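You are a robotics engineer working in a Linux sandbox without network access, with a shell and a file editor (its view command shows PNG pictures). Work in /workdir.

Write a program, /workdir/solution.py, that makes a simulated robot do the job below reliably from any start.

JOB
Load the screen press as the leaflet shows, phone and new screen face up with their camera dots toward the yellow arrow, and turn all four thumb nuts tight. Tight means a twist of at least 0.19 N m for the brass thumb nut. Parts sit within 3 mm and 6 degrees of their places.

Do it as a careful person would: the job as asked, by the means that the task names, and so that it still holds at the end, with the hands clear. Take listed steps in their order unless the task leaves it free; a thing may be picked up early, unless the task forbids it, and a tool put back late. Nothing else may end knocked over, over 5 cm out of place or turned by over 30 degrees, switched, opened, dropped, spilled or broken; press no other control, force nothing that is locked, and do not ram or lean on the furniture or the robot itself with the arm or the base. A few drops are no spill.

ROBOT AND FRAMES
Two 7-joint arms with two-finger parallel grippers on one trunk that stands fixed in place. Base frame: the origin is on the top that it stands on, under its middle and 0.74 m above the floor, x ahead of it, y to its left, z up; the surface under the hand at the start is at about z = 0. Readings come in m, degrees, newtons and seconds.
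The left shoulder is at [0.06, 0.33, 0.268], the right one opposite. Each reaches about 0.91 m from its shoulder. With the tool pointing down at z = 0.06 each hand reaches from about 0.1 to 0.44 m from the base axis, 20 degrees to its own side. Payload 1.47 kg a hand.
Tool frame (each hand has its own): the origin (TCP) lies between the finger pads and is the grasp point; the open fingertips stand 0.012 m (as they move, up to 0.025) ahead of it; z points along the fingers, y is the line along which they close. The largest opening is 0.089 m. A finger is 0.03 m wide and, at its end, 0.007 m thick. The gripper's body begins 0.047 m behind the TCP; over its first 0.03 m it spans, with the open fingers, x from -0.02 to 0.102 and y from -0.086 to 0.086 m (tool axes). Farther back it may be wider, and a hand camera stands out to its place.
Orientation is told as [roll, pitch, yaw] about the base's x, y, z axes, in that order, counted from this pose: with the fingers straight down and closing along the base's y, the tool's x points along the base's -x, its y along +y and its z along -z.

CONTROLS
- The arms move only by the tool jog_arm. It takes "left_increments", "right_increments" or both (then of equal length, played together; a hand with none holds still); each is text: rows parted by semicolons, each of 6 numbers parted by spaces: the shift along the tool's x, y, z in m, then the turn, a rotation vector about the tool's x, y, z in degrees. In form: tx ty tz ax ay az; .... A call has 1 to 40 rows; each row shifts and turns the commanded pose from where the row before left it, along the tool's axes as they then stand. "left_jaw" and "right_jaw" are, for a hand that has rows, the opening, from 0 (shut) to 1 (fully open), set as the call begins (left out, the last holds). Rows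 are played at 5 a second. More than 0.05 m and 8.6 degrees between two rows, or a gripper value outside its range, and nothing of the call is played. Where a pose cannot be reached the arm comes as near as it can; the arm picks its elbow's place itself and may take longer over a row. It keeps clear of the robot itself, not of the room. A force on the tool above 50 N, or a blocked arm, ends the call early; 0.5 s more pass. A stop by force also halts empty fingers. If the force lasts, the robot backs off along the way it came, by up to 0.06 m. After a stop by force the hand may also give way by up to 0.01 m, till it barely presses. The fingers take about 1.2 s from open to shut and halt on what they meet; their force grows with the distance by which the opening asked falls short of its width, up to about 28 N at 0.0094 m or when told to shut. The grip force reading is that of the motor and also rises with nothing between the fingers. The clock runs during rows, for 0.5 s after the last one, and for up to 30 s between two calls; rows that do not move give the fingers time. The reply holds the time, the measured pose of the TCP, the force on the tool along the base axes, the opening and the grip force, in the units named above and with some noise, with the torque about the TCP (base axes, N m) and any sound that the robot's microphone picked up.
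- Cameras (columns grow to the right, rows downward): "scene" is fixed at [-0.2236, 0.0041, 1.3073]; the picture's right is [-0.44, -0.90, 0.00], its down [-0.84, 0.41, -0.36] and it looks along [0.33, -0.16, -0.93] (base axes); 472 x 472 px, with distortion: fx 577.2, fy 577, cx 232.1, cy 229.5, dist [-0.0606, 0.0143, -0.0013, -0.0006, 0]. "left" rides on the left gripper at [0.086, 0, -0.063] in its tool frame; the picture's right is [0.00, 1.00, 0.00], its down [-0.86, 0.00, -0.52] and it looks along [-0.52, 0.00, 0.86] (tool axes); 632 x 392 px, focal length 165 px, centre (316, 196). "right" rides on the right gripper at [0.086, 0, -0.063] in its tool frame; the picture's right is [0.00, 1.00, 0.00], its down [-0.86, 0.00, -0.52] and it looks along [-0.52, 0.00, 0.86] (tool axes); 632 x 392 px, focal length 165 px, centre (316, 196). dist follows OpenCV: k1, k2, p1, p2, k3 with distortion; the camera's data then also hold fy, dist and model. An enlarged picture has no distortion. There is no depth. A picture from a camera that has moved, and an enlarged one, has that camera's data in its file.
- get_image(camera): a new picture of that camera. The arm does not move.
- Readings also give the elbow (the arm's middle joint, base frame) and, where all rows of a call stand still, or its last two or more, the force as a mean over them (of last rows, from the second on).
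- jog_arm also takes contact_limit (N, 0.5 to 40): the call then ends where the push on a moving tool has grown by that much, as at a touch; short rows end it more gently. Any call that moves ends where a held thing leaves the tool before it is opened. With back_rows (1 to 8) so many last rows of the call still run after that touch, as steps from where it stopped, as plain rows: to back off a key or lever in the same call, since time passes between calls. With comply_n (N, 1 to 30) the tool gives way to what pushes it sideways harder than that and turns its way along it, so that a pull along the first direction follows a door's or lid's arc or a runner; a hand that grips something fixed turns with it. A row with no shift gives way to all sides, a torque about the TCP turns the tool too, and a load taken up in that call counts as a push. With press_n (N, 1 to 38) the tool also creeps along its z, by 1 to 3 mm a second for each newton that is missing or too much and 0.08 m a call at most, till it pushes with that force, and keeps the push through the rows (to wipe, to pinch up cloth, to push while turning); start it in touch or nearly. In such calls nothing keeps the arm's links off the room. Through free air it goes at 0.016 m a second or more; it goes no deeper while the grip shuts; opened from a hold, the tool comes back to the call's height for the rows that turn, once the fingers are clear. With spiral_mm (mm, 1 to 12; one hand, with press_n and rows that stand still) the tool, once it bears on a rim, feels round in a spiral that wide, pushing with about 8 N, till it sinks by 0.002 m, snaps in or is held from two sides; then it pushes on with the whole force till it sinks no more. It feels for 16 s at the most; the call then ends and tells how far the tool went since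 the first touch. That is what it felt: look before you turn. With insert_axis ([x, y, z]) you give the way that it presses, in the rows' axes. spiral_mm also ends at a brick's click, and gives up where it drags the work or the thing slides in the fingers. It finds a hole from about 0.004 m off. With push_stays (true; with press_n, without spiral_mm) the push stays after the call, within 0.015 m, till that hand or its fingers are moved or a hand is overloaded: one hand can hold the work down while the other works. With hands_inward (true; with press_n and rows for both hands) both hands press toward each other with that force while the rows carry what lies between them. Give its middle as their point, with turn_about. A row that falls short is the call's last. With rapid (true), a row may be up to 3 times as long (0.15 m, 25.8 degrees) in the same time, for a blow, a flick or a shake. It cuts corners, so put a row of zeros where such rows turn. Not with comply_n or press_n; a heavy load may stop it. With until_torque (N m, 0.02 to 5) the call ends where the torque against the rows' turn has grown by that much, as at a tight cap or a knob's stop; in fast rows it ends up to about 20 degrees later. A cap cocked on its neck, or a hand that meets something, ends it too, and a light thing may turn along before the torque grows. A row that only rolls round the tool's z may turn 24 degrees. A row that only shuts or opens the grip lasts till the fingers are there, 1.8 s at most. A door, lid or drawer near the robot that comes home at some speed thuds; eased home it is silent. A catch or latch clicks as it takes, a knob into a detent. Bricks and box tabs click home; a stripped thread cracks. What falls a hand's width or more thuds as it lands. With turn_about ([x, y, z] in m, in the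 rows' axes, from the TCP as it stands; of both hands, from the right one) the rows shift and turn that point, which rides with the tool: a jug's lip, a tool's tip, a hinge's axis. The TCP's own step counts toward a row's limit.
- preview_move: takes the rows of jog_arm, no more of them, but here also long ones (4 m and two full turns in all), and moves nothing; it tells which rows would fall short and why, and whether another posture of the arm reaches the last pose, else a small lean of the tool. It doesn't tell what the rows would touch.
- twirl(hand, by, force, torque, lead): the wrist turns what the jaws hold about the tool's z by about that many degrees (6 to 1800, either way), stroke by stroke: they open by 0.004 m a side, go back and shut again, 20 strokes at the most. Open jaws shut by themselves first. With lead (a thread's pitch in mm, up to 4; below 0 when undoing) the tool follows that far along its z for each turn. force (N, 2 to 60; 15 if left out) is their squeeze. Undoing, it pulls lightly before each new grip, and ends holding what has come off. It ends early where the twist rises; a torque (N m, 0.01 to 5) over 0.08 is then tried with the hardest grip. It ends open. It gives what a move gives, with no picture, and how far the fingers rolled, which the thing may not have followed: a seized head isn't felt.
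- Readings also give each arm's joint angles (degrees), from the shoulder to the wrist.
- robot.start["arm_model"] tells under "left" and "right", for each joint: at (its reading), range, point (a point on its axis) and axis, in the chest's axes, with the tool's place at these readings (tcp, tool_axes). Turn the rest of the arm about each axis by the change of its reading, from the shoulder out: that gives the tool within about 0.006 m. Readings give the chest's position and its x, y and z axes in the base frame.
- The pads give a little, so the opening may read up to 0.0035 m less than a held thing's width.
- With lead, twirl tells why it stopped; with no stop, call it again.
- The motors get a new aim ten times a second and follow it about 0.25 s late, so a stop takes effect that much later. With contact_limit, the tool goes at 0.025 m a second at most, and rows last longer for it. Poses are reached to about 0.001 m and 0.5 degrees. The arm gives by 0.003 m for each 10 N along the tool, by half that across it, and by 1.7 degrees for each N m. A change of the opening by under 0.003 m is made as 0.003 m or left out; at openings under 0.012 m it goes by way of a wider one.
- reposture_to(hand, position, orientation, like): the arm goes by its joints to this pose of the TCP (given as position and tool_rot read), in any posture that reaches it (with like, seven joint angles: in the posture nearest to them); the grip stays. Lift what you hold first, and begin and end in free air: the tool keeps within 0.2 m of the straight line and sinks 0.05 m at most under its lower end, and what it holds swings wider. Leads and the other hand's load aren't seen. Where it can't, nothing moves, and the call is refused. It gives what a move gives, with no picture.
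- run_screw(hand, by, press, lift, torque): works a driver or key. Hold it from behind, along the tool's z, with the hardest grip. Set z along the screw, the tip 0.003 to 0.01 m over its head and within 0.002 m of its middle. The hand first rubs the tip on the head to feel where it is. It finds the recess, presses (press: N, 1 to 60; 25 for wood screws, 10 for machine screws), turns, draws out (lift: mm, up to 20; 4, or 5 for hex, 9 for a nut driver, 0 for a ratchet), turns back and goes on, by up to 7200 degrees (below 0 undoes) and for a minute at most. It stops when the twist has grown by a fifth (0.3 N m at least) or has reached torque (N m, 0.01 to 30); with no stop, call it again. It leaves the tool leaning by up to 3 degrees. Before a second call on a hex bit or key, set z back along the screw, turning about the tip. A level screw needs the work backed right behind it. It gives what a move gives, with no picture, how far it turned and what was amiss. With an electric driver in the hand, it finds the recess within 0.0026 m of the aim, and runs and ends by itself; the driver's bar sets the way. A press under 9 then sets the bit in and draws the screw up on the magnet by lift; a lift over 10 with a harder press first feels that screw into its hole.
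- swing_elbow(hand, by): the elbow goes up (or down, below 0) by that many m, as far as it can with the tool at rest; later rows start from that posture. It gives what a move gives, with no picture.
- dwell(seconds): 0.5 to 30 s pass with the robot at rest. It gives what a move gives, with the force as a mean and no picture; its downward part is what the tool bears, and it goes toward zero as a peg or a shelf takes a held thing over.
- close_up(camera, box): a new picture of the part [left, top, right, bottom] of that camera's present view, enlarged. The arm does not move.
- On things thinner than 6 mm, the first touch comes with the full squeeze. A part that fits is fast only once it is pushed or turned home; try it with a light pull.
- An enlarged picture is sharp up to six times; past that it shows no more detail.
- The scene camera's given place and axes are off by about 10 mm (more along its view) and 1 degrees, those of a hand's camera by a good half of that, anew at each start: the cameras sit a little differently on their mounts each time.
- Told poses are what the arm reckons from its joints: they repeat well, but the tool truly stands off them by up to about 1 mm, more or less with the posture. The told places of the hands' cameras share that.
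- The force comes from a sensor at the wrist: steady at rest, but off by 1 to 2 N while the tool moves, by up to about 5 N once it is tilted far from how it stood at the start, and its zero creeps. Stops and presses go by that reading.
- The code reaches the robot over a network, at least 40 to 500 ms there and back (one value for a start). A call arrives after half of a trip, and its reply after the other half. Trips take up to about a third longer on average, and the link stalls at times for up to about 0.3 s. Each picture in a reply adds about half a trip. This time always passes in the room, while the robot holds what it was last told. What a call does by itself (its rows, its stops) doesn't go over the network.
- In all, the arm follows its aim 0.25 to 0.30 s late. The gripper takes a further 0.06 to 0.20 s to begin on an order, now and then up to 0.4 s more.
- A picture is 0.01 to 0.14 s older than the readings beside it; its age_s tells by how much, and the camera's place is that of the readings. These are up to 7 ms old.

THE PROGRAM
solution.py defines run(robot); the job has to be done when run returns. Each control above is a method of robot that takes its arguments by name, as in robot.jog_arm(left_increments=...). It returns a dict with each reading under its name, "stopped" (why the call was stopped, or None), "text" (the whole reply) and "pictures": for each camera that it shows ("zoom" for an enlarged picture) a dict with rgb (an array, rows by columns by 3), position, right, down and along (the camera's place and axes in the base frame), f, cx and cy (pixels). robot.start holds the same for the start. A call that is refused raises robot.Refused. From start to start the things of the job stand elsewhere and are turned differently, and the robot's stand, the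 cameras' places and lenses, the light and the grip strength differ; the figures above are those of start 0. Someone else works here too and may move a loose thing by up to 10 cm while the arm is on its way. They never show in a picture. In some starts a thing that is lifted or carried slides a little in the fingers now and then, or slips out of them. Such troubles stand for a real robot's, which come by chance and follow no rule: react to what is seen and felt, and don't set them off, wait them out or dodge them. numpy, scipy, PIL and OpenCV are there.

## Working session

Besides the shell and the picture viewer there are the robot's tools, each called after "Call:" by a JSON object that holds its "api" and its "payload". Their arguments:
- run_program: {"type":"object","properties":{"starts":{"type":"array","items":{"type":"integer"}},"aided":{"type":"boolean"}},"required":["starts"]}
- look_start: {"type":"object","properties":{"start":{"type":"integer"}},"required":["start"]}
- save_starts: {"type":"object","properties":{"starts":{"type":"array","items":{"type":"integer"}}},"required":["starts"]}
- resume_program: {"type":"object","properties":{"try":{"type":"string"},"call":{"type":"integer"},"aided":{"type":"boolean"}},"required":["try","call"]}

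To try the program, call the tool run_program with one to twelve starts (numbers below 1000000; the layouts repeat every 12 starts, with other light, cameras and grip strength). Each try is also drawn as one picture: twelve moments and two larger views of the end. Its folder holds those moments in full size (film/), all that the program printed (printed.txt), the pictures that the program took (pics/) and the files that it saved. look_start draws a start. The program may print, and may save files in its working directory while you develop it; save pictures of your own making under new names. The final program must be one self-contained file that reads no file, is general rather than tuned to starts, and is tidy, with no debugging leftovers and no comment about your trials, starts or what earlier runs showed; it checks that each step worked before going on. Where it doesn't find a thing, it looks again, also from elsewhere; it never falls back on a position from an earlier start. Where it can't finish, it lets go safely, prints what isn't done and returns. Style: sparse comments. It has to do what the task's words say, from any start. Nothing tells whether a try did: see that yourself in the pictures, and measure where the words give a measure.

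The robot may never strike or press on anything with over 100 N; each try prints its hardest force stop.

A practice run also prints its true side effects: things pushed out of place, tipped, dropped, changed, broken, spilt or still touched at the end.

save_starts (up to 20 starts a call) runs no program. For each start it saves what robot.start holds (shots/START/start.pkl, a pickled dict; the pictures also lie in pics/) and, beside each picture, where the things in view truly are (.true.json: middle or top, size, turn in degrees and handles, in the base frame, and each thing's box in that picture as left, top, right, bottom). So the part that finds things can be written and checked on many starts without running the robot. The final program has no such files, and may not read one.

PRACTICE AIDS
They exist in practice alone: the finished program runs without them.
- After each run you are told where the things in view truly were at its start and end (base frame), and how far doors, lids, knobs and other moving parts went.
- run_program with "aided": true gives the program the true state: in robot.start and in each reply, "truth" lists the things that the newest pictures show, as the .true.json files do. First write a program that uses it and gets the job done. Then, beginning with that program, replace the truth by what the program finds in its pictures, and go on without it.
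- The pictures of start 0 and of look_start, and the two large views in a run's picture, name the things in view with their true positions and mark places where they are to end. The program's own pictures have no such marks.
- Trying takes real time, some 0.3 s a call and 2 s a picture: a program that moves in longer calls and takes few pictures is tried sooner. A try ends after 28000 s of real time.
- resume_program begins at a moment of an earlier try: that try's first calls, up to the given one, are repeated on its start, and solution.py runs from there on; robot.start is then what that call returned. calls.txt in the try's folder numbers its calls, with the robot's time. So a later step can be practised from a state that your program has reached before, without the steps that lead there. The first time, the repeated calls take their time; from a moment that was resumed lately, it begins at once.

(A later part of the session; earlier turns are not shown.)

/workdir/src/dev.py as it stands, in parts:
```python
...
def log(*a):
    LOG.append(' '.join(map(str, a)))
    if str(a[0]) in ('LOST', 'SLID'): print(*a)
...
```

Call:
{"api": "run_program", "payload": {"starts": [50,51,52,53,54,55,56,57,58,59,60,61], "aided": true}}

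```text
start 50: the program ran to its end; ended at 4907 s after 3094 calls; force stops 0; side effects: none; picture: runs/033_start50/film.png
truly, at the start (base frame, m): blue bed mat middle [0.192, -0.042, 0.015], turned -90.0 degrees; purple phone body middle [0.192, 0.048, 0.017], turned -90.0 degrees; new glass screen middle [0.196, -0.318, 0.014], turned -91.0 degrees; yellow cushion pad middle [0.194, -0.408, 0.015], turned -91.0 degrees; silver pressure plate middle [0.192, -0.498, 0.017], turned -91.0 degrees; white spacer sleeve middle [0.197, 0.182, 0.012], turned -122.0 degrees; white spacer sleeve middle [0.143, 0.258, 0.012], turned -56.0 degrees; red stop peg middle [0.437, 0.121, 0.016], turned 4.0 degrees; white spacer sleeve middle [0.406, 0.068, 0.012], turned 43.0 degrees; white spacer sleeve middle [0.374, -0.219, 0.012], turned -68.0 degrees; green cross bar middle [0.309, -0.321, 0.017], turned -94.0 degrees; green cross bar middle [0.351, -0.324, 0.017], turned -94.0 degrees; orange job token middle [0.082, 0.068, 0.016], turned -107.0 degrees; brass thumb nut middle [0.437, -0.381, 0.007], turned 83.0 degrees; brass thumb nut middle [-0.013, -0.218, 0.007], turned -101.0 degrees; brass thumb nut middle [0.323, -0.437, 0.012], turned 121.0 degrees
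truly, at the end (base frame, m): blue bed mat middle [0.208, -0.092, 0.014], turned -91.0 degrees; purple phone body middle [0.201, 0.047, 0.017], turned -91.0 degrees; new glass screen middle [0.196, -0.318, 0.014], turned -91.0 degrees; yellow cushion pad middle [0.194, -0.408, 0.015], turned -91.0 degrees; silver pressure plate middle [0.192, -0.498, 0.017], turned -91.0 degrees; red stop peg middle [0.297, -0.153, 0.022], turned -108.0 degrees; white spacer sleeve middle [0.197, 0.182, 0.012], turned -122.0 degrees; red stop peg middle [0.163, -0.19, 0.022], turned 58.0 degrees; red stop peg middle [0.256, -0.138, 0.022], turned 27.0 degrees; white spacer sleeve middle [0.406, 0.068, 0.012], turned 43.0 degrees; red stop peg middle [0.204, -0.205, 0.022], turned -38.0 degrees; white spacer sleeve middle [0.374, -0.219, 0.012], turned -68.0 degrees; green cross bar middle [0.309, -0.321, 0.017], turned -94.0 degrees; green cross bar middle [0.351, -0.324, 0.017], turned -94.0 degrees; orange job token middle [0.082, 0.068, 0.016], turned -107.0 degrees; brass thumb nut middle [0.437, -0.381, 0.007], turned 83.0 degrees
LOST bed mat [ 0.209  -0.0939  0.1244]
Stopped: the work makes no headway. Not done: 1 x bed mat, 1 x phone, 1 x new screen, 1 x cushion pad, 1 x pressure plate, 4 x white sleeve, 2 x cross bar, 4 x thumb nut, 1 x job token.
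Counter({'the fingers do not close on the bed mat': 65, 'forced drop': 1})

start 51: the program ran to its end; ended at 2229 s after 1539 calls; force stops 0; side effects: none; picture: runs/033_start51/film.png
truly, at the start (base frame, m): blue bed mat middle [0.149, -0.043, 0.015], turned -99.0 degrees; purple phone body middle [0.164, 0.046, 0.017], turned -99.0 degrees; new glass screen middle [0.185, -0.285, 0.014], turned -90.0 degrees; yellow cushion pad middle [0.185, -0.375, 0.015], turned -90.0 degrees; silver pressure plate middle [0.186, -0.465, 0.017], turned -90.0 degrees; red stop peg middle [0.397, -0.095, 0.016], turned -47.0 degrees; white spacer sleeve middle [0.436, 0.146, 0.012], turned 135.0 degrees; red stop peg middle [0.401, -0.257, 0.016], turned 118.0 degrees; white spacer sleeve middle [0.271, -0.058, 0.012], turned -147.0 degrees; red stop peg middle [0.415, 0.008, 0.016], turned -9.0 degrees; white spacer sleeve middle [0.314, 0.219, 0.012], turned 121.0 degrees; red stop peg middle [0.402, 0.06, 0.016], turned -92.0 degrees; white spacer sleeve middle [0.4, -0.148, 0.012], turned -17.0 degrees; green cross bar middle [0.296, -0.334, 0.017], turned -86.0 degrees; green cross bar middle [0.337, -0.331, 0.017], turned -86.0 degrees; orange job token middle [0.343, 0.159, 0.016], turned -80.0 degrees
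truly, at the end (base frame, m): blue bed mat middle [0.149, -0.043, 0.015], turned -99.0 degrees; purple phone body middle [0.164, 0.046, 0.017], turned -99.0 degrees; new glass screen middle [0.185, -0.285, 0.014], turned -90.0 degrees; yellow cushion pad middle [0.185, -0.375, 0.015], turned -90.0 degrees; silver pressure plate middle [0.186, -0.465, 0.017], turned -90.0 degrees; red stop peg middle [0.166, -0.19, 0.022], turned -55.0 degrees; white spacer sleeve middle [0.436, 0.146, 0.012], turned 135.0 degrees; red stop peg middle [0.377, -0.2, 0.004], turned 90.0 degrees; white spacer sleeve middle [0.271, -0.058, 0.012], turned -147.0 degrees; red stop peg middle [0.273, -0.161, 0.032], turned -15.0 degrees; white spacer sleeve middle [0.314, 0.219, 0.012], turned 121.0 degrees; red stop peg middle [0.402, 0.06, 0.016], turned -92.0 degrees; white spacer sleeve middle [0.4, -0.148, 0.012], turned -17.0 degrees; green cross bar middle [0.296, -0.334, 0.017], turned -86.0 degrees; green cross bar middle [0.337, -0.331, 0.017], turned -86.0 degrees; orange job token middle [0.343, 0.159, 0.016], turned -80.0 degrees
LOST red peg [ 0.402  -0.2583  0.1254]
LOST red peg [ 0.2731 -0.1618  0.1261]
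Stopped: there is no way to grip the red peg. Not done: 3 x red peg, 1 x bed mat, 1 x phone, 1 x new screen, 1 x cushion pad, 1 x pressure plate, 4 x white sleeve, 2 x cross bar, 4 x thumb nut, 1 x job token.
Counter({'there is no way to grip the red peg': 8, 'forced drop': 2, 'the fingers meet something beside the red ': 2, 'the red peg is not where it was': 1})

start 52: the program ran to its end; ended at 3597 s after 1799 calls; force stops 0; side effects: none; picture: runs/033_start52/film.png
truly, at the start (base frame, m): blue bed mat middle [0.192, -0.042, 0.015], turned -90.0 degrees; purple phone body middle [0.192, 0.048, 0.017], turned -90.0 degrees; new glass screen middle [0.195, -0.319, 0.014], turned -88.0 degrees; yellow cushion pad middle [0.198, -0.409, 0.015], turned -88.0 degrees; silver pressure plate middle [0.201, -0.498, 0.017], turned -88.0 degrees; red stop peg middle [0.355, -0.1, 0.016], turned 157.0 degrees; white spacer sleeve middle [0.001, -0.093, 0.012], turned 72.0 degrees; red stop peg middle [0.453, 0.07, 0.016], turned 65.0 degrees; white spacer sleeve middle [0.4, 0.111, 0.012], turned 138.0 degrees; red stop peg middle [0.377, -0.147, 0.016], turned -130.0 degrees; white spacer sleeve middle [0.23, 0.201, 0.012], turned -171.0 degrees; red stop peg middle [0.193, 0.211, 0.016], turned -45.0 degrees; white spacer sleeve middle [0.408, -0.127, 0.012], turned -102.0 degrees; green cross bar middle [0.32, -0.329, 0.017], turned -84.0 degrees; green cross bar middle [0.362, -0.324, 0.017], turned -84.0 degrees; orange job token middle [0.14, 0.151, 0.016], turned -80.0 degrees
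truly, at the end (base frame, m): blue bed mat middle [0.231, -0.172, 0.018], turned -90.0 degrees; purple phone body middle [0.231, -0.171, 0.023], turned -90.0 degrees; new glass screen middle [0.23, -0.171, 0.028], turned -91.0 degrees; yellow cushion pad middle [0.231, -0.172, 0.031], turned -90.0 degrees; silver pressure plate middle [0.283, -0.265, 0.017], turned -90.0 degrees; red stop peg middle [0.206, -0.206, 0.022], turned 147.0 degrees; white spacer sleeve middle [0.001, -0.093, 0.012], turned 72.0 degrees; red stop peg middle [0.258, -0.137, 0.022], turned -9.0 degrees; white spacer sleeve middle [0.4, 0.111, 0.012], turned 138.0 degrees; red stop peg middle [0.165, -0.19, 0.022], turned -115.0 degrees; white spacer sleeve middle [0.23, 0.201, 0.012], turned -171.0 degrees; red stop peg middle [0.299, -0.154, 0.022], turned -67.0 degrees; white spacer sleeve middle [0.408, -0.127, 0.012], turned -102.0 degrees; green cross bar middle [0.321, -0.34, 0.017], turned -86.0 degrees; green cross bar middle [0.362, -0.324, 0.017], turned -84.0 degrees; orange job token middle [0.14, 0.151, 0.016], turned -80.0 degrees
LOST red peg [ 0.3641 -0.0562  0.1244]
LOST new screen [ 0.2311 -0.2823  0.1247]
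LOST pressure plate [ 0.2801 -0.2655  0.1254]
Stopped: the work makes no headway. Not done: 1 x pressure plate, 4 x white sleeve, 2 x cross bar, 4 x thumb nut, 1 x job token.
Counter({'there is no way to grip the pressure plate': 63, 'there is no way to grip the red peg': 6, 'forced drop': 3, 'the red peg is not where it was': 1, 'the pressure plate is not where it was': 1})

start 53: the program ran to its end; ended at 929 s after 506 calls; force stops 0; side effects: none; picture: runs/033_start53/film.png
truly, at the start (base frame, m): blue bed mat middle [0.194, -0.057, 0.015], turned -88.0 degrees; purple phone body middle [0.191, 0.033, 0.017], turned -88.0 degrees; new glass screen middle [0.192, -0.302, 0.014], turned -90.0 degrees; yellow cushion pad middle [0.192, -0.392, 0.015], turned -90.0 degrees; silver pressure plate middle [0.192, -0.482, 0.017], turned -90.0 degrees; white spacer sleeve middle [0.391, -0.243, 0.012], turned 28.0 degrees; red stop peg middle [0.369, -0.142, 0.016], turned 75.0 degrees; white spacer sleeve middle [0.088, 0.098, 0.012], turned 96.0 degrees; red stop peg middle [0.355, -0.211, 0.016], turned -55.0 degrees; white spacer sleeve middle [0.339, 0.095, 0.017], turned 125.0 degrees; red stop peg middle [0.306, -0.078, 0.016], turned 171.0 degrees; white spacer sleeve middle [0.41, -0.29, 0.012], turned -179.0 degrees; green cross bar middle [0.311, -0.332, 0.017], turned -90.0 degrees; green cross bar middle [0.353, -0.332, 0.017], turned -90.0 degrees; orange job token middle [0.29, 0.165, 0.016], turned -98.0 degrees; brass thumb nut middle [0.079, -0.216, 0.007], turned 161.0 degrees
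truly, at the end (base frame, m): blue bed mat middle [0.194, -0.057, 0.015], turned -88.0 degrees; purple phone body middle [0.191, 0.033, 0.017], turned -88.0 degrees; new glass screen middle [0.192, -0.302, 0.014], turned -90.0 degrees; yellow cushion pad middle [0.192, -0.392, 0.015], turned -90.0 degrees; silver pressure plate middle [0.192, -0.482, 0.017], turned -90.0 degrees; white spacer sleeve middle [0.391, -0.243, 0.012], turned 28.0 degrees; red stop peg middle [0.206, -0.205, 0.022], turned 85.0 degrees; white spacer sleeve middle [0.088, 0.098, 0.012], turned 96.0 degrees; red stop peg middle [0.166, -0.19, 0.022], turned -29.0 degrees; white spacer sleeve middle [0.339, 0.095, 0.017], turned 125.0 degrees; red stop peg middle [0.258, -0.138, 0.022], turned 94.0 degrees; white spacer sleeve middle [0.41, -0.29, 0.012], turned -179.0 degrees; green cross bar middle [0.311, -0.332, 0.017], turned -90.0 degrees; green cross bar middle [0.353, -0.332, 0.017], turned -90.0 degrees; orange job token middle [0.29, 0.165, 0.016], turned -98.0 degrees; brass thumb nut middle [0.079, -0.216, 0.007], turned 161.0 degrees
LOST red peg [ 0.1047 -0.1778  0.125 ]
Stopped: there is no way to grip the red peg. Not done: 1 x red peg, 1 x bed mat, 1 x phone, 1 x new screen, 1 x cushion pad, 1 x pressure plate, 4 x white sleeve, 2 x cross bar, 4 x thumb nut, 1 x job token.
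Counter({'there is no way to grip the red peg': 46, 'forced drop': 1})

start 54: the program ran to its end; ended at 702 s after 469 calls; force stops 0; side effects: none; picture: runs/033_start54/film.png
truly, at the start (base frame, m): blue bed mat middle [0.129, -0.029, 0.015], turned -95.0 degrees; purple phone body middle [0.137, 0.061, 0.017], turned -95.0 degrees; new glass screen middle [0.188, -0.299, 0.014], turned -88.0 degrees; yellow cushion pad middle [0.192, -0.389, 0.015], turned -88.0 degrees; silver pressure plate middle [0.196, -0.479, 0.017], turned -88.0 degrees; red stop peg middle [0.418, -0.008, 0.016], turned -38.0 degrees; white spacer sleeve middle [0.239, -0.008, 0.012], turned 97.0 degrees; red stop peg middle [0.422, -0.04, 0.016], turned 74.0 degrees; white spacer sleeve middle [0.405, 0.09, 0.012], turned 78.0 degrees; red stop peg middle [0.416, -0.251, 0.016], turned 66.0 degrees; white spacer sleeve middle [0.423, -0.317, 0.012], turned 174.0 degrees; red stop peg middle [0.408, -0.104, 0.016], turned -17.0 degrees; white spacer sleeve middle [0.134, 0.153, 0.012], turned 119.0 degrees; green cross bar middle [0.311, -0.363, 0.017], turned -85.0 degrees; green cross bar middle [0.353, -0.36, 0.017], turned -85.0 degrees; orange job token middle [0.252, 0.124, 0.016], turned -108.0 degrees
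truly, at the end (base frame, m): blue bed mat middle [0.129, -0.029, 0.015], turned -95.0 degrees; purple phone body middle [0.137, 0.061, 0.017], turned -95.0 degrees; new glass screen middle [0.188, -0.299, 0.014], turned -88.0 degrees; yellow cushion pad middle [0.192, -0.389, 0.015], turned -88.0 degrees; silver pressure plate middle [0.196, -0.479, 0.017], turned -88.0 degrees; red stop peg middle [0.431, -0.11, 0.004], turned 73.0 degrees; white spacer sleeve middle [0.239, -0.008, 0.012], turned 97.0 degrees; red stop peg middle [0.258, -0.139, 0.022], turned -12.0 degrees; white spacer sleeve middle [0.405, 0.09, 0.012], turned 78.0 degrees; red stop peg middle [0.166, -0.19, 0.022], turned 105.0 degrees; white spacer sleeve middle [0.423, -0.317, 0.012], turned 174.0 degrees; red stop peg middle [0.206, -0.206, 0.022], turned -100.0 degrees; white spacer sleeve middle [0.134, 0.153, 0.012], turned 119.0 degrees; green cross bar middle [0.311, -0.363, 0.017], turned -85.0 degrees; green cross bar middle [0.353, -0.36, 0.017], turned -85.0 degrees; orange job token middle [0.252, 0.124, 0.016], turned -108.0 degrees
LOST red peg [ 0.3343 -0.1203  0.1253]
LOST red peg [ 0.3075 -0.1304  0.1068]
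Stopped: there is no way to grip the red peg. Not done: 1 x red peg, 1 x bed mat, 1 x phone, 1 x new screen, 1 x cushion pad, 1 x pressure plate, 4 x white sleeve, 2 x cross bar, 4 x thumb nut, 1 x job token.
Counter({'there is no way to grip the red peg': 15, 'the red peg has moved': 4, 'the fingers meet something beside the red ': 2, 'forced drop': 1, 'stopped in row 5 (right hand): the held th': 1})

start 55: the program ran to its end; ended at 4074 s after 2408 calls; force stops 0; side effects: none; picture: runs/033_start55/film.png
truly, at the start (base frame, m): blue bed mat middle [0.192, -0.042, 0.015], turned -90.0 degrees; purple phone body middle [0.192, 0.048, 0.017], turned -90.0 degrees; new glass screen middle [0.192, -0.302, 0.014], turned -90.0 degrees; yellow cushion pad middle [0.192, -0.392, 0.015], turned -90.0 degrees; silver pressure plate middle [0.192, -0.482, 0.017], turned -90.0 degrees; red stop peg middle [0.285, 0.121, 0.016], turned 177.0 degrees; white spacer sleeve middle [0.387, -0.215, 0.012], turned 132.0 degrees; red stop peg middle [0.207, 0.215, 0.016], turned 124.0 degrees; white spacer sleeve middle [0.084, -0.024, 0.012], turned 150.0 degrees; red stop peg middle [0.085, -0.226, 0.016], turned 0.0 degrees; white spacer sleeve middle [0.234, 0.117, 0.012], turned 165.0 degrees; red stop peg middle [0.071, 0.11, 0.016], turned -13.0 degrees; white spacer sleeve middle [0.412, 0.011, 0.012], turned 8.0 degrees; green cross bar middle [0.352, -0.326, 0.017], turned -104.0 degrees; green cross bar middle [0.393, -0.336, 0.017], turned -104.0 degrees; orange job token middle [0.279, 0.185, 0.016], turned -122.0 degrees
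truly, at the end (base frame, m): blue bed mat middle [0.192, -0.042, 0.015], turned -90.0 degrees; purple phone body middle [0.192, 0.048, 0.017], turned -90.0 degrees; new glass screen middle [0.192, -0.302, 0.014], turned -90.0 degrees; yellow cushion pad middle [0.192, -0.392, 0.015], turned -90.0 degrees; silver pressure plate middle [0.192, -0.482, 0.017], turned -90.0 degrees; red stop peg middle [0.206, -0.205, 0.022], turned 112.0 degrees; white spacer sleeve middle [0.387, -0.215, 0.012], turned 132.0 degrees; red stop peg middle [0.379, -0.16, 0.004], turned -180.0 degrees; white spacer sleeve middle [0.084, -0.024, 0.012], turned 150.0 degrees; red stop peg middle [0.165, -0.19, 0.022], turned -55.0 degrees; white spacer sleeve middle [0.234, 0.117, 0.012], turned 165.0 degrees; red stop peg middle [0.303, -0.28, 0.004], turned 99.0 degrees; white spacer sleeve middle [0.412, 0.011, 0.012], turned 8.0 degrees; green cross bar middle [0.352, -0.326, 0.017], turned -104.0 degrees; green cross bar middle [0.393, -0.336, 0.017], turned -104.0 degrees; orange job token middle [0.279, 0.185, 0.016], turned -122.0 degrees
LOST red peg [0.0722 0.1033 0.125 ]
LOST red peg [0.2068 0.2155 0.1247]
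Stopped: the work makes no headway. Not done: 2 x red peg, 1 x bed mat, 1 x phone, 1 x new screen, 1 x cushion pad, 1 x pressure plate, 4 x white sleeve, 2 x cross bar, 4 x thumb nut, 1 x job token.
Counter({'forced drop': 2, 'the red peg has moved': 1})

start 56: the program ran to its end; ended at 687 s after 416 calls; force stops 0; side effects: none; picture: runs/033_start56/film.png
truly, at the start (base frame, m): blue bed mat middle [0.166, -0.048, 0.015], turned -98.0 degrees; purple phone body middle [0.178, 0.041, 0.017], turned -98.0 degrees; new glass screen middle [0.192, -0.302, 0.014], turned -90.0 degrees; yellow cushion pad middle [0.192, -0.392, 0.015], turned -90.0 degrees; silver pressure plate middle [0.192, -0.482, 0.017], turned -90.0 degrees; red stop peg middle [0.406, -0.195, 0.016], turned 41.0 degrees; white spacer sleeve middle [0.219, 0.257, 0.012], turned -44.0 degrees; red stop peg middle [0.393, -0.227, 0.016], turned 47.0 degrees; white spacer sleeve middle [0.396, -0.096, 0.012], turned 115.0 degrees; red stop peg middle [0.325, 0.104, 0.021], turned 5.0 degrees; white spacer sleeve middle [0.366, -0.174, 0.012], turned 102.0 degrees; red stop peg middle [0.42, -0.346, 0.016], turned 39.0 degrees; white spacer sleeve middle [0.467, 0.035, 0.012], turned 154.0 degrees; green cross bar middle [0.31, -0.324, 0.017], turned -90.0 degrees; green cross bar middle [0.352, -0.323, 0.017], turned -90.0 degrees; orange job token middle [0.219, 0.169, 0.016], turned -95.0 degrees
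truly, at the end (base frame, m): blue bed mat middle [0.166, -0.048, 0.015], turned -98.0 degrees; purple phone body middle [0.178, 0.041, 0.017], turned -98.0 degrees; new glass screen middle [0.192, -0.302, 0.014], turned -90.0 degrees; yellow cushion pad middle [0.192, -0.392, 0.015], turned -90.0 degrees; silver pressure plate middle [0.192, -0.482, 0.017], turned -90.0 degrees; red stop peg middle [0.206, -0.206, 0.022], turned 100.0 degrees; white spacer sleeve middle [0.219, 0.257, 0.012], turned -44.0 degrees; red stop peg middle [0.166, -0.19, 0.022], turned 100.0 degrees; white spacer sleeve middle [0.396, -0.096, 0.012], turned 115.0 degrees; red stop peg middle [0.258, -0.138, 0.022], turned -73.0 degrees; white spacer sleeve middle [0.366, -0.174, 0.012], turned 102.0 degrees; red stop peg middle [0.446, -0.437, 0.004], turned 17.0 degrees; white spacer sleeve middle [0.467, 0.035, 0.012], turned 154.0 degrees; green cross bar middle [0.31, -0.324, 0.017], turned -90.0 degrees; green cross bar middle [0.352, -0.323, 0.017], turned -90.0 degrees; orange job token middle [0.219, 0.169, 0.016], turned -95.0 degrees
LOST red peg [ 0.418  -0.3458  0.1248]
LOST red peg [0.3244 0.1028 0.1252]
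Stopped: there is no way to grip the red peg. Not done: 1 x red peg, 1 x bed mat, 1 x phone, 1 x new screen, 1 x cushion pad, 1 x pressure plate, 4 x white sleeve, 2 x cross bar, 4 x thumb nut, 1 x job token.
Counter({'there is no way to grip the red peg': 22, 'forced drop': 2})

start 57: the program ran to its end; ended at 2247 s after 1628 calls; force stops 2, the hardest at 50 N; side effects: none; picture: runs/033_start57/film.png
truly, at the start (base frame, m): blue bed mat middle [0.192, -0.042, 0.015], turned -90.0 degrees; purple phone body middle [0.192, 0.048, 0.017], turned -90.0 degrees; new glass screen middle [0.192, -0.302, 0.014], turned -90.0 degrees; yellow cushion pad middle [0.192, -0.392, 0.015], turned -90.0 degrees; silver pressure plate middle [0.192, -0.482, 0.017], turned -90.0 degrees; red stop peg middle [0.379, -0.145, 0.016], turned -96.0 degrees; white spacer sleeve middle [0.399, -0.049, 0.017], turned 103.0 degrees; red stop peg middle [0.284, 0.137, 0.016], turned 170.0 degrees; white spacer sleeve middle [0.408, -0.181, 0.012], turned -119.0 degrees; red stop peg middle [0.367, -0.112, 0.016], turned 49.0 degrees; white spacer sleeve middle [0.028, -0.139, 0.012], turned -2.0 degrees; red stop peg middle [0.174, 0.198, 0.016], turned -7.0 degrees; white spacer sleeve middle [0.057, -0.193, 0.012], turned -172.0 degrees; green cross bar middle [0.305, -0.324, 0.017], turned -85.0 degrees; green cross bar middle [0.346, -0.32, 0.017], turned -85.0 degrees; orange job token middle [0.226, 0.181, 0.016], turned -92.0 degrees
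truly, at the end (base frame, m): blue bed mat middle [0.192, -0.042, 0.015], turned -90.0 degrees; purple phone body middle [0.192, 0.048, 0.017], turned -90.0 degrees; new glass screen middle [0.192, -0.302, 0.014], turned -90.0 degrees; yellow cushion pad middle [0.192, -0.392, 0.015], turned -90.0 degrees; silver pressure plate middle [0.192, -0.482, 0.017], turned -90.0 degrees; red stop peg middle [0.342, -0.011, 0.017], turned 177.0 degrees; white spacer sleeve middle [0.399, -0.049, 0.017], turned 103.0 degrees; red stop peg middle [0.206, -0.206, 0.022], turned -141.0 degrees; white spacer sleeve middle [0.408, -0.181, 0.012], turned -119.0 degrees; white spacer sleeve middle [0.028, -0.139, 0.012], turned -2.0 degrees; red stop peg middle [0.258, -0.138, 0.022], turned -130.0 degrees; white spacer sleeve middle [0.057, -0.193, 0.012], turned -172.0 degrees; green cross bar middle [0.305, -0.324, 0.017], turned -85.0 degrees; green cross bar middle [0.346, -0.32, 0.017], turned -85.0 degrees; orange job token middle [0.226, 0.181, 0.016], turned -92.0 degrees; brass thumb nut middle [0.105, -0.589, 0.007], turned 106.0 degrees
LOST red peg [ 0.1642 -0.1905  0.1257]
Stopped: forced drop. Not done: 1 x red peg, 1 x bed mat, 1 x phone, 1 x new screen, 1 x cushion pad, 1 x pressure plate, 4 x white sleeve, 2 x cross bar, 4 x thumb nut, 1 x job token.
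Counter({'there is no way to grip the red peg': 9, 'the red peg has moved': 3, 'forced drop': 2, 'the red peg is not where it was': 1})

start 58: the program ran to its end; ended at 594 s after 383 calls; force stops 0; side effects: none; picture: runs/033_start58/film.png
truly, at the start (base frame, m): blue bed mat middle [0.195, -0.041, 0.015], turned -91.0 degrees; purple phone body middle [0.198, 0.049, 0.017], turned -91.0 degrees; new glass screen middle [0.195, -0.295, 0.014], turned -92.0 degrees; yellow cushion pad middle [0.192, -0.384, 0.015], turned -92.0 degrees; silver pressure plate middle [0.188, -0.474, 0.017], turned -92.0 degrees; white spacer sleeve middle [0.099, -0.069, 0.012], turned 10.0 degrees; red stop peg middle [0.298, 0.224, 0.016], turned -61.0 degrees; white spacer sleeve middle [0.041, 0.109, 0.012], turned -167.0 degrees; red stop peg middle [0.332, 0.119, 0.016], turned 155.0 degrees; white spacer sleeve middle [0.076, -0.023, 0.012], turned -92.0 degrees; white spacer sleeve middle [0.405, 0.084, 0.012], turned 166.0 degrees; green cross bar middle [0.303, -0.337, 0.017], turned -90.0 degrees; green cross bar middle [0.345, -0.337, 0.017], turned -90.0 degrees; orange job token middle [0.295, 0.174, 0.016], turned -78.0 degrees; brass thumb nut middle [0.398, -0.523, 0.007], turned 166.0 degrees; brass thumb nut middle [0.294, -0.577, 0.007], turned 69.0 degrees
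truly, at the end (base frame, m): blue bed mat middle [0.227, -0.145, 0.039], turned -90.0 degrees; purple phone body middle [0.198, 0.049, 0.017], turned -91.0 degrees; new glass screen middle [0.195, -0.295, 0.014], turned -92.0 degrees; yellow cushion pad middle [0.192, -0.384, 0.015], turned -92.0 degrees; silver pressure plate middle [0.188, -0.474, 0.017], turned -92.0 degrees; red stop peg middle [0.206, -0.206, 0.022], turned 121.0 degrees; white spacer sleeve middle [0.099, -0.069, 0.012], turned 10.0 degrees; red stop peg middle [0.299, -0.154, 0.022], turned -103.0 degrees; white spacer sleeve middle [0.041, 0.109, 0.012], turned -167.0 degrees; red stop peg middle [0.258, -0.139, 0.022], turned 40.0 degrees; white spacer sleeve middle [0.076, -0.023, 0.012], turned -92.0 degrees; red stop peg middle [0.165, -0.19, 0.022], turned 124.0 degrees; white spacer sleeve middle [0.405, 0.084, 0.012], turned 166.0 degrees; green cross bar middle [0.303, -0.337, 0.017], turned -90.0 degrees; green cross bar middle [0.345, -0.337, 0.017], turned -90.0 degrees; orange job token middle [0.295, 0.174, 0.016], turned -78.0 degrees
LOST bed mat [ 0.2253 -0.1455  0.1246]
Stopped: there is no way to grip the red peg. Not done: 1 x red peg, 1 x bed mat, 1 x phone, 1 x new screen, 1 x cushion pad, 1 x pressure plate, 4 x white sleeve, 2 x cross bar, 4 x thumb nut, 1 x job token.
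Counter({'there is no way to grip the red peg': 16, 'forced drop': 1})

start 59: the program ran to its end; ended at 553 s after 367 calls; force stops 0; side effects: none; picture: runs/033_start59/film.png
truly, at the start (base frame, m): blue bed mat middle [0.177, -0.055, 0.015], turned -90.0 degrees; purple phone body middle [0.177, 0.035, 0.017], turned -90.0 degrees; new glass screen middle [0.192, -0.302, 0.014], turned -90.0 degrees; yellow cushion pad middle [0.192, -0.392, 0.015], turned -90.0 degrees; silver pressure plate middle [0.192, -0.482, 0.017], turned -90.0 degrees; red stop peg middle [0.396, -0.201, 0.016], turned -71.0 degrees; white spacer sleeve middle [0.368, -0.135, 0.012], turned -15.0 degrees; red stop peg middle [0.401, 0.182, 0.016], turned 76.0 degrees; white spacer sleeve middle [0.271, 0.162, 0.012], turned -125.0 degrees; white spacer sleeve middle [0.219, 0.148, 0.012], turned -3.0 degrees; red stop peg middle [0.396, -0.01, 0.016], turned 108.0 degrees; white spacer sleeve middle [0.366, -0.199, 0.012], turned 76.0 degrees; green cross bar middle [0.35, -0.328, 0.017], turned -89.0 degrees; green cross bar middle [0.392, -0.327, 0.017], turned -89.0 degrees; orange job token middle [0.124, 0.167, 0.016], turned -76.0 degrees; brass thumb nut middle [0.081, -0.146, 0.007], turned 148.0 degrees
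truly, at the end (base frame, m): blue bed mat middle [0.177, -0.055, 0.015], turned -90.0 degrees; purple phone body middle [0.177, 0.035, 0.017], turned -90.0 degrees; new glass screen middle [0.192, -0.302, 0.014], turned -90.0 degrees; yellow cushion pad middle [0.192, -0.392, 0.015], turned -90.0 degrees; silver pressure plate middle [0.192, -0.482, 0.017], turned -90.0 degrees; red stop peg middle [0.165, -0.19, 0.022], turned -59.0 degrees; white spacer sleeve middle [0.368, -0.135, 0.012], turned -15.0 degrees; red stop peg middle [0.206, -0.206, 0.022], turned 144.0 degrees; white spacer sleeve middle [0.271, 0.162, 0.012], turned -125.0 degrees; red stop peg middle [0.213, -0.19, 0.02], turned -170.0 degrees; white spacer sleeve middle [0.219, 0.148, 0.012], turned -3.0 degrees; red stop peg middle [0.42, 0.018, 0.004], turned 140.0 degrees; white spacer sleeve middle [0.366, -0.199, 0.012], turned 76.0 degrees; green cross bar middle [0.35, -0.328, 0.017], turned -89.0 degrees; green cross bar middle [0.392, -0.327, 0.017], turned -89.0 degrees; orange job token middle [0.124, 0.167, 0.016], turned -76.0 degrees
LOST red peg [ 0.3954 -0.0097  0.1248]
LOST red peg [ 0.2037 -0.2059  0.1247]
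Stopped: there is no way to grip the red peg. Not done: 2 x red peg, 1 x bed mat, 1 x phone, 1 x new screen, 1 x cushion pad, 1 x pressure plate, 4 x white sleeve, 2 x cross bar, 4 x thumb nut, 1 x job token.
Counter({'there is no way to grip the red peg': 19, 'forced drop': 2, 'the red peg is not where it was': 2, 'the fingers meet something beside the red ': 2})

start 60: the program ran to its end; ended at 603 s after 346 calls; force stops 0; side effects: none; picture: runs/033_start60/film.png
truly, at the start (base frame, m): blue bed mat middle [0.158, -0.048, 0.015], turned -97.0 degrees; purple phone body middle [0.169, 0.041, 0.017], turned -97.0 degrees; new glass screen middle [0.204, -0.288, 0.014], turned -88.0 degrees; yellow cushion pad middle [0.207, -0.378, 0.015], turned -88.0 degrees; silver pressure plate middle [0.209, -0.468, 0.017], turned -88.0 degrees; red stop peg middle [0.144, 0.192, 0.016], turned 143.0 degrees; white spacer sleeve middle [0.41, 0.131, 0.012], turned -44.0 degrees; red stop peg middle [0.35, 0.111, 0.016], turned 143.0 degrees; white spacer sleeve middle [0.367, -0.12, 0.012], turned -63.0 degrees; red stop peg middle [0.41, 0.028, 0.016], turned -141.0 degrees; white spacer sleeve middle [0.397, -0.194, 0.012], turned 171.0 degrees; red stop peg middle [0.068, -0.218, 0.016], turned -106.0 degrees; white spacer sleeve middle [0.284, 0.131, 0.012], turned 174.0 degrees; green cross bar middle [0.311, -0.332, 0.017], turned -90.0 degrees; green cross bar middle [0.353, -0.332, 0.017], turned -90.0 degrees; orange job token middle [0.187, 0.144, 0.016], turned -82.0 degrees
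truly, at the end (base frame, m): blue bed mat middle [0.158, -0.048, 0.015], turned -97.0 degrees; purple phone body middle [0.169, 0.041, 0.017], turned -97.0 degrees; new glass screen middle [0.204, -0.288, 0.014], turned -88.0 degrees; yellow cushion pad middle [0.207, -0.378, 0.015], turned -88.0 degrees; silver pressure plate middle [0.209, -0.468, 0.017], turned -88.0 degrees; red stop peg middle [0.144, 0.192, 0.016], turned 143.0 degrees; white spacer sleeve middle [0.41, 0.131, 0.012], turned -44.0 degrees; red stop peg middle [0.35, 0.111, 0.016], turned 143.0 degrees; white spacer sleeve middle [0.367, -0.12, 0.012], turned -63.0 degrees; red stop peg middle [0.26, -0.061, 0.016], turned -149.0 degrees; white spacer sleeve middle [0.397, -0.194, 0.012], turned 171.0 degrees; red stop peg middle [0.269, -0.063, 0.016], turned -143.0 degrees; white spacer sleeve middle [0.284, 0.131, 0.012], turned 174.0 degrees; green cross bar middle [0.311, -0.332, 0.017], turned -90.0 degrees; green cross bar middle [0.353, -0.332, 0.017], turned -90.0 degrees; orange job token middle [0.187, 0.144, 0.016], turned -82.0 degrees
LOST red peg [ 0.178  -0.1866  0.1241]
Stopped: the fingers meet something beside the red peg. Not done: 4 x red peg, 1 x bed mat, 1 x phone, 1 x new screen, 1 x cushion pad, 1 x pressure plate, 4 x white sleeve, 2 x cross bar, 4 x thumb nut, 1 x job token.
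Counter({'there is no way to grip the red peg': 3, 'the right arm fell short': 3, 'forced drop': 1, 'the left arm fell short': 1, 'the red peg does not go in': 1, 'the fingers meet something beside the red ': 1})

start 61: the program ran to its end; ended at 4161 s after 2351 calls; force stops 0; side effects: none; picture: runs/033_start61/film.png
truly, at the start (base frame, m): blue bed mat middle [0.18, -0.038, 0.015], turned -77.0 degrees; purple phone body middle [0.16, 0.05, 0.017], turned -77.0 degrees; new glass screen middle [0.191, -0.292, 0.014], turned -89.0 degrees; yellow cushion pad middle [0.192, -0.382, 0.015], turned -89.0 degrees; silver pressure plate middle [0.193, -0.472, 0.017], turned -89.0 degrees; red stop peg middle [0.287, 0.178, 0.016], turned 96.0 degrees; white spacer sleeve middle [0.399, 0.087, 0.012], turned 40.0 degrees; red stop peg middle [0.367, -0.127, 0.016], turned -165.0 degrees; white spacer sleeve middle [0.231, 0.165, 0.012], turned 122.0 degrees; red stop peg middle [0.304, 0.118, 0.016], turned 75.0 degrees; white spacer sleeve middle [0.334, 0.153, 0.012], turned -42.0 degrees; red stop peg middle [0.409, -0.086, 0.016], turned 143.0 degrees; white spacer sleeve middle [0.387, -0.187, 0.012], turned -34.0 degrees; green cross bar middle [0.298, -0.343, 0.017], turned -91.0 degrees; green cross bar middle [0.34, -0.343, 0.017], turned -91.0 degrees; orange job token middle [0.146, 0.139, 0.016], turned -93.0 degrees
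truly, at the end (base frame, m): blue bed mat middle [0.18, -0.038, 0.015], turned -77.0 degrees; purple phone body middle [0.16, 0.05, 0.017], turned -77.0 degrees; new glass screen middle [0.191, -0.292, 0.014], turned -89.0 degrees; yellow cushion pad middle [0.192, -0.382, 0.015], turned -89.0 degrees; silver pressure plate middle [0.193, -0.472, 0.017], turned -89.0 degrees; red stop peg middle [0.38, -0.24, 0.004], turned -70.0 degrees; white spacer sleeve middle [0.399, 0.087, 0.012], turned 40.0 degrees; red stop peg middle [0.165, -0.19, 0.022], turned -137.0 degrees; white spacer sleeve middle [0.231, 0.165, 0.012], turned 122.0 degrees; red stop peg middle [0.258, -0.138, 0.022], turned 111.0 degrees; white spacer sleeve middle [0.337, 0.155, 0.012], turned -42.0 degrees; white spacer sleeve middle [0.387, -0.187, 0.012], turned -34.0 degrees; green cross bar middle [0.298, -0.343, 0.017], turned -91.0 degrees; green cross bar middle [0.34, -0.343, 0.017], turned -91.0 degrees; orange job token middle [0.146, 0.139, 0.016], turned -93.0 degrees; brass thumb nut middle [0.25, -0.572, 0.007], turned 79.0 degrees
LOST red peg [ 0.1663 -0.1905  0.1245]
LOST red peg [0.3237 0.0669 0.1253]
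Stopped: the work makes no headway. Not done: 1 x red peg, 1 x bed mat, 1 x phone, 1 x new screen, 1 x cushion pad, 1 x pressure plate, 4 x white sleeve, 2 x cross bar, 4 x thumb nut, 1 x job token.
Counter({'there is no way to grip the red peg': 12, 'the fingers meet something beside the red ': 7, 'forced drop': 2, 'the red peg is not where it was': 1})
```

```bash
cd /workdir; cat > dev/after.py <<'E'
import sys,re
L=[l.rstrip() for l in open(f'/workdir/runs/{sys.argv[1]}/log.txt') if not l.startswith(('preview','refused','   mark','   held','  check','  peg'))]
L=[re.sub(r'np\.float64\(([^)]*)\)',r'\1',l).replace('array','').replace('  ',' ') for l in L]
i=[k for k,l in enumerate(L) if l.startswith(('DROP','LOST'))]
k0=i[0] if len(sys.argv)<4 else int(sys.argv[3])
for k in range(k0,min(len(L),k0+int(sys.argv[2]))): print(k,L[k][:230])
E
for s in 50 58 53; do echo == $s; python dev/after.py 033_start$s 26; done
```

```text
== 50
31 DROP bed mat [ 0.209 -0.094 0.124] call 300
32 TROUBLE forced drop
33 LOST bed mat [ 0.209 -0.0939 0.1244]
34  found [(([ 0.206, -0.092, 0.015]), ([-0.01, 0.27, 0.96]), 0.86)] call 313
35  truth [([0.205, -0.091, 0.014], 14, [0.005, 0.022])]
36 PRESS [ 0.2319 -0.1727 0.016 ] -0.2 0.91 2
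37 AUDIT 4 []
38 bed mat [ 0.206 -0.092 0.015] [-0.01 0.27 0.96] 0.86 call 331
39  seen left [ 0.2059 -0.0915 0.0139] [-0.6 0.2 -1.1] 0.82 2
40  near [ 1. -16.  0.] [-0.1 -0.1 -0.1] 0.73 [-0. 0. -0.] 0.79 [ 62.  7.  9. 147. 20. 12. 53.]
41   touched [ 0.7 -0.6 0.8]
42   opening 0.0512
43 TROUBLE the fingers do not close on the bed mat
44 PRESS [ 0.2315 -0.1723 0.016 ] -0.2 0.9 2
45 AUDIT 4 []
46 bed mat [ 0.206 -0.092 0.014] [0.01 0.27 0.96] 0.82 call 380
47  seen left [ 0.2067 -0.0915 0.0143] [0.9 0. 0.4] 0.81 2
48  near [ 0. -16.  1.] [-1.2 -0.4 -0.3] 0.63 [-0.1 -0. -0.3] 0.73 [ 80.  7. -8. 146. 28. 14. 46.]
49   touched [ 0.3 -0.5 1.1]
50   opening 0.052
51 TROUBLE the fingers do not close on the bed mat
52 PRESS [ 0.2315 -0.1723 0.016 ] -0.2 0.9 2
53 AUDIT 4 []
54 bed mat [ 0.207 -0.092 0.014] [0.01 0.27 0.96] 0.81 call 417
55  seen left [ 0.2071 -0.0921 0.0143] [ 0.4 -0.5 -0.1] 0.79 2
56  near [ -0. -16.  1.] [-1.3 -0.2 -0.1] 0.62 [-0. -0. -0.3] 0.7 [109.  9. -36. 145. 39. 16. 37.]
== 58
28 DROP bed mat [ 0.226 -0.146 0.125] call 259
29 TROUBLE forced drop
30 LOST bed mat [ 0.2253 -0.1455 0.1246]
31  found [] call 274
32  truth [([0.227, -0.145, 0.039], 52, [0.016, 0.063])]
33 PRESS [ 0.2313 -0.1723 0.016 ] -0.1 0.91 2
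34 AUDIT 4 [('red peg', ([0.026, 0.034, 0.006]))]
35  found [] call 301
36  truth [([0.206, -0.206, 0.022], 0, [0.006, 0.037]), ([0.299, -0.154, 0.022], 0, [0.006, 0.037]), ([0.258, -0.139, 0.022], 0, [0.006, 0.037]), ([0.165, -0.19, 0.022], 0, [0.006, 0.037])]
37  found [] call 310
38  truth [([0.206, -0.206, 0.022], 0, [0.006, 0.037]), ([0.299, -0.154, 0.022], 0, [0.006, 0.037]), ([0.258, -0.139, 0.022], 0, [0.006, 0.037]), ([0.165, -0.19, 0.022], 0, [0.006, 0.037])]
39  found [] call 319
40  truth [([0.206, -0.206, 0.022], 0, [0.006, 0.037]), ([0.299, -0.154, 0.022], 0, [0.006, 0.037]), ([0.258, -0.139, 0.022], 0, [0.006, 0.037]), ([0.165, -0.19, 0.022], 0, [0.006, 0.037])]
41  found [(([ 0.162, -0.209, 0.004]), ([-0.18, -0.98, 0. ]), 0.59)] call 331
42  truth [([0.206, -0.206, 0.022], 0, [0.006, 0.037]), ([0.299, -0.154, 0.022], 0, [0.006, 0.037]), ([0.258, -0.139, 0.022], 0, [0.006, 0.037]), ([0.165, -0.19, 0.022], 0, [0.006, 0.037])]
43 red peg [ 0.162 -0.209 0.004] [-0.18 -0.98 0. ] 0.59 call 331
44 TROUBLE there is no way to grip the red peg
45 red peg [ 0.162 -0.209 0.004] [-0.18 -0.98 0. ] 0.59 call 331
46 TROUBLE there is no way to grip the red peg
47 red peg [ 0.162 -0.209 0.004] [-0.18 -0.98 0. ] 0.59 call 331
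48 TROUBLE there is no way to grip the red peg
49 red peg [ 0.162 -0.209 0.004] [-0.18 -0.98 0. ] 0.59 call 331
50 TROUBLE there is no way to grip the red peg
51 red peg [ 0.162 -0.209 0.004] [-0.18 -0.98 0. ] 0.59 call 331
52 TROUBLE there is no way to grip the red peg
53 red peg [ 0.162 -0.209 0.004] [-0.18 -0.98 0. ] 0.59 call 331
== 53
12 DROP red peg [ 0.105 -0.178 0.125] call 130
13 TROUBLE forced drop
14 LOST red peg [ 0.1047 -0.1778 0.125 ]
15  found [(([ 0.37 , -0.141, 0.016]), ([0., 0., 1.]), 0.91), (([ 0.307, -0.077, 0.016]), ([0., 0., 1.]), 0.89)] call 143
16  truth [([0.089, -0.283, 0.004], 90, [0.0, 0.008]), ([0.166, -0.19, 0.022], 0, [0.006, 0.037])]
17 PRESS [ 0.2326 -0.1716 0.016 ] -0.0 0.91 2
18 AUDIT 4 []
19 red peg [ 0.37 -0.141 0.016] [0. 0. 1.] 0.91 call 161
20  seen right [ 0.3698 -0.1412 0.0158] [-0.  0.3 0.2] 0.72 2
21  near [-150.  -0.  -0.] [-0.3 -0.1 -0. ] 0.8 [-0. -0. -0.3] 0.72 [154. -56. -98. 126. 115. -65. 62.]
22   lower True [-0.1 -0. -0.3] [0.1 0. 0.4]
23  seated -141 [138. -41. -77. 163. 119. -48. 76.]
24 red peg [ 0.307 -0.077 0.015] [0. 0. 1.] 0.86 call 196
25  seen right [ 0.3063 -0.0773 0.0158] [-0.2 -0.3 0.5] 0.75 2
26  near [-60. -0. -0.] [ 0.4 -0.3 -0.5] 0.82 [ 0.2 -0. -0.8] 0.7 [166. -61. -94. 128. 111. -70. -10.]
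27   lower True [-0.5 -0.1 -1. ] [-0.5 -0.3 0.5]
28  seated -137 [159. -35. -98. 144. 125. -45. 61.]
29  found [(([ 0.299, -0.155, 0.015]), ([0., 0., 1.]), 0.52)] call 238
30  truth [([0.206, -0.205, 0.022], 0, [0.006, 0.037]), ([0.166, -0.19, 0.022], 0, [0.006, 0.037]), ([0.258, -0.138, 0.022], 0, [0.006, 0.037])]
31 red peg [ 0.299 -0.155 0.015] [0. 0. 1.] 0.52 call 238
32 TROUBLE there is no way to grip the red peg
33 red peg [ 0.299 -0.155 0.015] [0. 0. 1.] 0.52 call 238
34 TROUBLE there is no way to grip the red peg
35 red peg [ 0.299 -0.155 0.015] [0. 0. 1.] 0.52 call 238
36 TROUBLE there is no way to grip the red peg
37 red peg [ 0.299 -0.155 0.015] [0. 0. 1.] 0.52 call 238
```

```bash
cd /workdir && for s in 51 52 54 55 56 57 59 60 61; do echo == $s; python dev/after.py 033_start$s 400 | grep -A3 -E 'DROP|LOST' | grep -E 'DROP|found|truth' | cut -c1-330; done
```

```text
== 51
7 DROP red peg [ 0.402 -0.258 0.126] call 99
10  found [(([ 0.397, -0.259, 0.004]), ([ 0.97, -0.23, 0. ]), 0.96), (([0.416, 0.009, 0.015]), ([0., 0., 1.]), 0.93), (([ 0.398, -0.095, 0.016]), ([0., 0., 1.]), 0.9)] call 112
11  truth [([0.397, -0.095, 0.016], 0, [0.0, 0.031]), ([0.397, -0.258, 0.004], 90, [-0.001, 0.009])]
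228 DROP red peg [ 0.273 -0.162 0.126] call 1515
231  found [(([ 0.378, -0.201, 0.004]), ([1., 0., 0.]), 0.95), (([ 0.275, -0.165, 0.015]), ([0., 0., 1.]), 0.91), (([ 0.159, -0.192, 0.015]), ([0., 0., 1.]), 0.77), (([ 0.298, -0.155, 0.021]), ([0., 0., 1.]), 0.53)] call 1530
232  truth [([0.166, -0.19, 0.022], 0, [0.006, 0.037]), ([0.377, -0.2, 0.004], 90, [-0.001, 0.009]), ([0.273, -0.161, 0.032], 0, [0.016, 0.047])]
== 52
19 DROP red peg [ 0.364 -0.056 0.124] call 179
22  found [(([ 0.189, -0.22 , 0.009]), ([-0.75, -0.67, 0. ]), 0.97), (([0.192, 0.213, 0.015]), ([0., 0., 1.]), 0.91), (([0.179, 0.235, 0.004]), ([-0.49, 0.87, 0. ]), 0.84), (([ 0.361, -0.053, 0.028]), ([0., 0., 1.]), 0.8)] call 192
23  truth [([0.362, -0.053, 0.021], 0, [0.005, 0.036])]
64 DROP new screen [ 0.231 -0.282 0.125] call 425
67  found [(([ 0.224, -0.329, 0.013]), ([-0.11, -0.04, 0.99]), 0.91)] call 439
68  truth [([0.225, -0.33, 0.013], 6, [0.005, 0.021])]
84 DROP pressure plate [ 0.28 -0.266 0.125] call 565
87  found [(([ 0.283, -0.264, 0.017]), ([0. , 0.47, 0.88]), 0.86)] call 578
88  truth [([0.283, -0.265, 0.017], 28, [-0.001, 0.034])]
== 54
24 DROP red peg [ 0.334 -0.12  0.125] call 203
27  found [(([ 0.341, -0.118, 0.004]), ([0.93, 0.35, 0. ]), 0.87), (([ 0.143, -0.196, 0.004]), ([0.96, 0.28, 0. ]), 0.61)] call 218
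28  truth [([0.343, -0.118, 0.004], 90, [-0.001, 0.009]), ([0.258, -0.139, 0.022], 0, [0.006, 0.037]), ([0.166, -0.19, 0.022], 0, [0.006, 0.037]), ([0.206, -0.206, 0.022], 0, [0.006, 0.037])]
90  found [(([ 0.43 , -0.109, 0.003]), ([-0.95, 0.3 , 0. ]), 0.72), (([ 0.145, -0.2 , 0.004]), ([-0.88, -0.48, 0. ]), 0.62), (([ 0.188, -0.214, 0.004]), ([0.91, 0.41, 0. ]), 0.54)] call 467
91  truth [([0.431, -0.11, 0.004], 90, [-0.002, 0.01]), ([0.258, -0.139, 0.022], 0, [0.006, 0.037]), ([0.166, -0.19, 0.022], 0, [0.006, 0.037]), ([0.206, -0.206, 0.022], 0, [0.006, 0.037])]
== 55
12 DROP red peg [0.072 0.103 0.125] call 195
15  found [(([0.208, 0.216, 0.015]), ([0., 0., 1.]), 0.95), (([0.281, 0.121, 0.02 ]), ([0., 0., 1.]), 0.94), (([0.142, 0.174, 0.004]), ([-0.71, -0.7 , 0. ]), 0.94)] call 208
16  truth [([0.207, 0.215, 0.016], 0, [0.0, 0.031]), ([0.143, 0.175, 0.004], 90, [-0.001, 0.01])]
235 DROP red peg [0.207 0.215 0.125] call 1633
239  found [(([0.203, 0.229, 0.005]), ([-0.25, 0.97, 0. ]), 0.94), (([ 0.141, -0.268, 0.004]), ([0.03, 1. , 0. ]), 0.59)] call 1649
240  truth [([0.203, 0.229, 0.004], 90, [-0.001, 0.009])]
== 56
7 DROP red peg [ 0.418 -0.346 0.125] call 100
10  found [(([ 0.445, -0.436, 0.004]), ([-0.29, 0.96, 0. ]), 0.93), (([ 0.405, -0.197, 0.02 ]), ([0., 0., 1.]), 0.91), (([ 0.392, -0.229, 0.02 ]), ([0., 0., 1.]), 0.86)] call 113
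11  truth [([0.406, -0.195, 0.016], 0, [0.0, 0.031]), ([0.393, -0.227, 0.016], 0, [0.0, 0.031]), ([0.446, -0.437, 0.004], 90, [-0.001, 0.009])]
33 DROP red peg [0.324 0.102 0.126] call 208
36  found [(([0.324, 0.103, 0.023]), ([0., 0., 1.]), 0.86)] call 227
37  truth [([0.324, 0.103, 0.021], 0, [0.005, 0.036])]
== 57
7 DROP red peg [ 0.164 -0.191 0.126] call 98
10  found [(([ 0.362, -0.114, 0.02 ]), ([0., 0., 1.]), 0.91), (([ 0.173, -0.184, 0.023]), ([0.82, 0.58, 0. ]), 0.91)] call 112
11  truth [([0.175, -0.184, 0.02], 90, [0.015, 0.025])]
266 DROP red peg [ 0.341 -0.012 0.125] call 1617
== 59
7 DROP red peg [ 0.396 -0.01  0.125] call 101
11  found [(([0.419, 0.017, 0.004]), ([0.65, 0.76, 0. ]), 0.95), (([ 0.395, -0.199, 0.02 ]), ([0., 0., 1.]), 0.9), (([0.401, 0.182, 0.015]), ([0., 0., 1.]), 0.85), (([0.158, 0.116, 0.004]), ([-0.92, 0.39, 0. ]), 0.84), (([0.178, 0.10
12  truth [([0.396, -0.201, 0.016], 0, [0.0, 0.031]), ([0.401, 0.182, 0.016], 0, [0.0, 0.031]), ([0.42, 0.018, 0.004], 90, [-0.001, 0.01])]
30 DROP red peg [ 0.203 -0.206 0.125] call 177
34  found [(([ 0.207, -0.194, 0.018]), ([ 0., -1., 0.]), 0.85)] call 193
35  truth [([0.165, -0.19, 0.022], 0, [0.006, 0.037]), ([0.206, -0.195, 0.02], 90, [0.015, 0.025])]
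== 60
7 DROP red peg [ 0.178 -0.187 0.124] call 110
10  found [(([ 0.175, -0.191, 0.015]), ([0., 0., 1.]), 0.86), (([ 0.207, -0.204, 0.015]), ([0., 0., 1.]), 0.52)] call 124
11  truth [([0.174, -0.19, 0.032], 0, [0.016, 0.047])]
== 61
7 DROP red peg [ 0.166 -0.191 0.124] call 101
10  found [(([ 0.407, -0.087, 0.017]), ([-0.95, -0.32, 0. ]), 0.91), (([ 0.166, -0.19 , 0.02 ]), ([0., 0., 1.]), 0.77)] call 115
11  truth [([0.165, -0.19, 0.022], 0, [0.006, 0.037])]
29 DROP red peg [0.324 0.067 0.126] call 215
32  found [(([0.328, 0.128, 0.004]), ([0.78, 0.62, 0. ]), 0.96), (([ 0.248, -0.161, 0.004]), ([-0.39, -0.92, 0. ]), 0.91), (([ 0.197, -0.229, 0.009]), ([-0.36, -0.93, 0. ]), 0.91), (([ 0.246, -0.298, 0.017]), ([ 0.27, -0.96, 0. ]), 0
33  truth [([0.327, 0.128, 0.004], 90, [-0.002, 0.01])]
```

```bash
cd /workdir && ls runs | tr '\n' ' '; echo; cat dev/lower.py; grep -l -E 'left the tool' runs/*/printed.txt runs/*/log.txt 2>/dev/null | tr '\n' ' '
```

```text
002_start1 003_start0 004_start0 005_start0 006_start0 007_start0 008_start0 009_start0 010_start0 011_start1 012_start12 012_start13 012_start14 012_start15 012_start16 012_start17 013_start18 013_start19 013_start20 013_start21 013_start22 013_start23 014_start18 015_start6 016_start27 017_start27 018_start27 019_start27 020_start27 021_start27 022_start27 023_start27 024_start27 025_start27 026_start25 026_start27 027_start27 028_start27 029_start27 030_start36 030_start37 030_start38 030_start39 030_start40 030_start41 030_start42 030_start43 030_start44 030_start45 030_start46 030_start47 031_start1 032_start48 032_start49 033_start50 033_start51 033_start52 033_start53 033_start54 033_start55 033_start56 033_start57 033_start58 033_start59 033_start60 033_start61 
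import re,glob,sys,numpy as np
st={}
for f in sorted(glob.glob(f'runs/{sys.argv[1]}_start*/printed.txt')):
    for l in open(f):
        m=re.match(r'([a-z ]+) \[.*call',l)
        if m: kind=m.group(1)
        if l.startswith('   lower') or l.startswith('   spiral'): st.setdefault(kind,[]).append(l[3]+re.findall(r'-?\d+\.\d*',l)[2][:4].rstrip('.'))
for k,v in st.items(): print(k,' '.join(v).replace(' s','>').replace('l',''))
runs/016_start27/printed.txt runs/030_start38/printed.txt runs/030_start40/printed.txt runs/030_start41/printed.txt runs/030_start42/printed.txt runs/032_start48/printed.txt runs/033_start50/log.txt runs/033_start54/log.txt runs/033_start61/log.txt 
```

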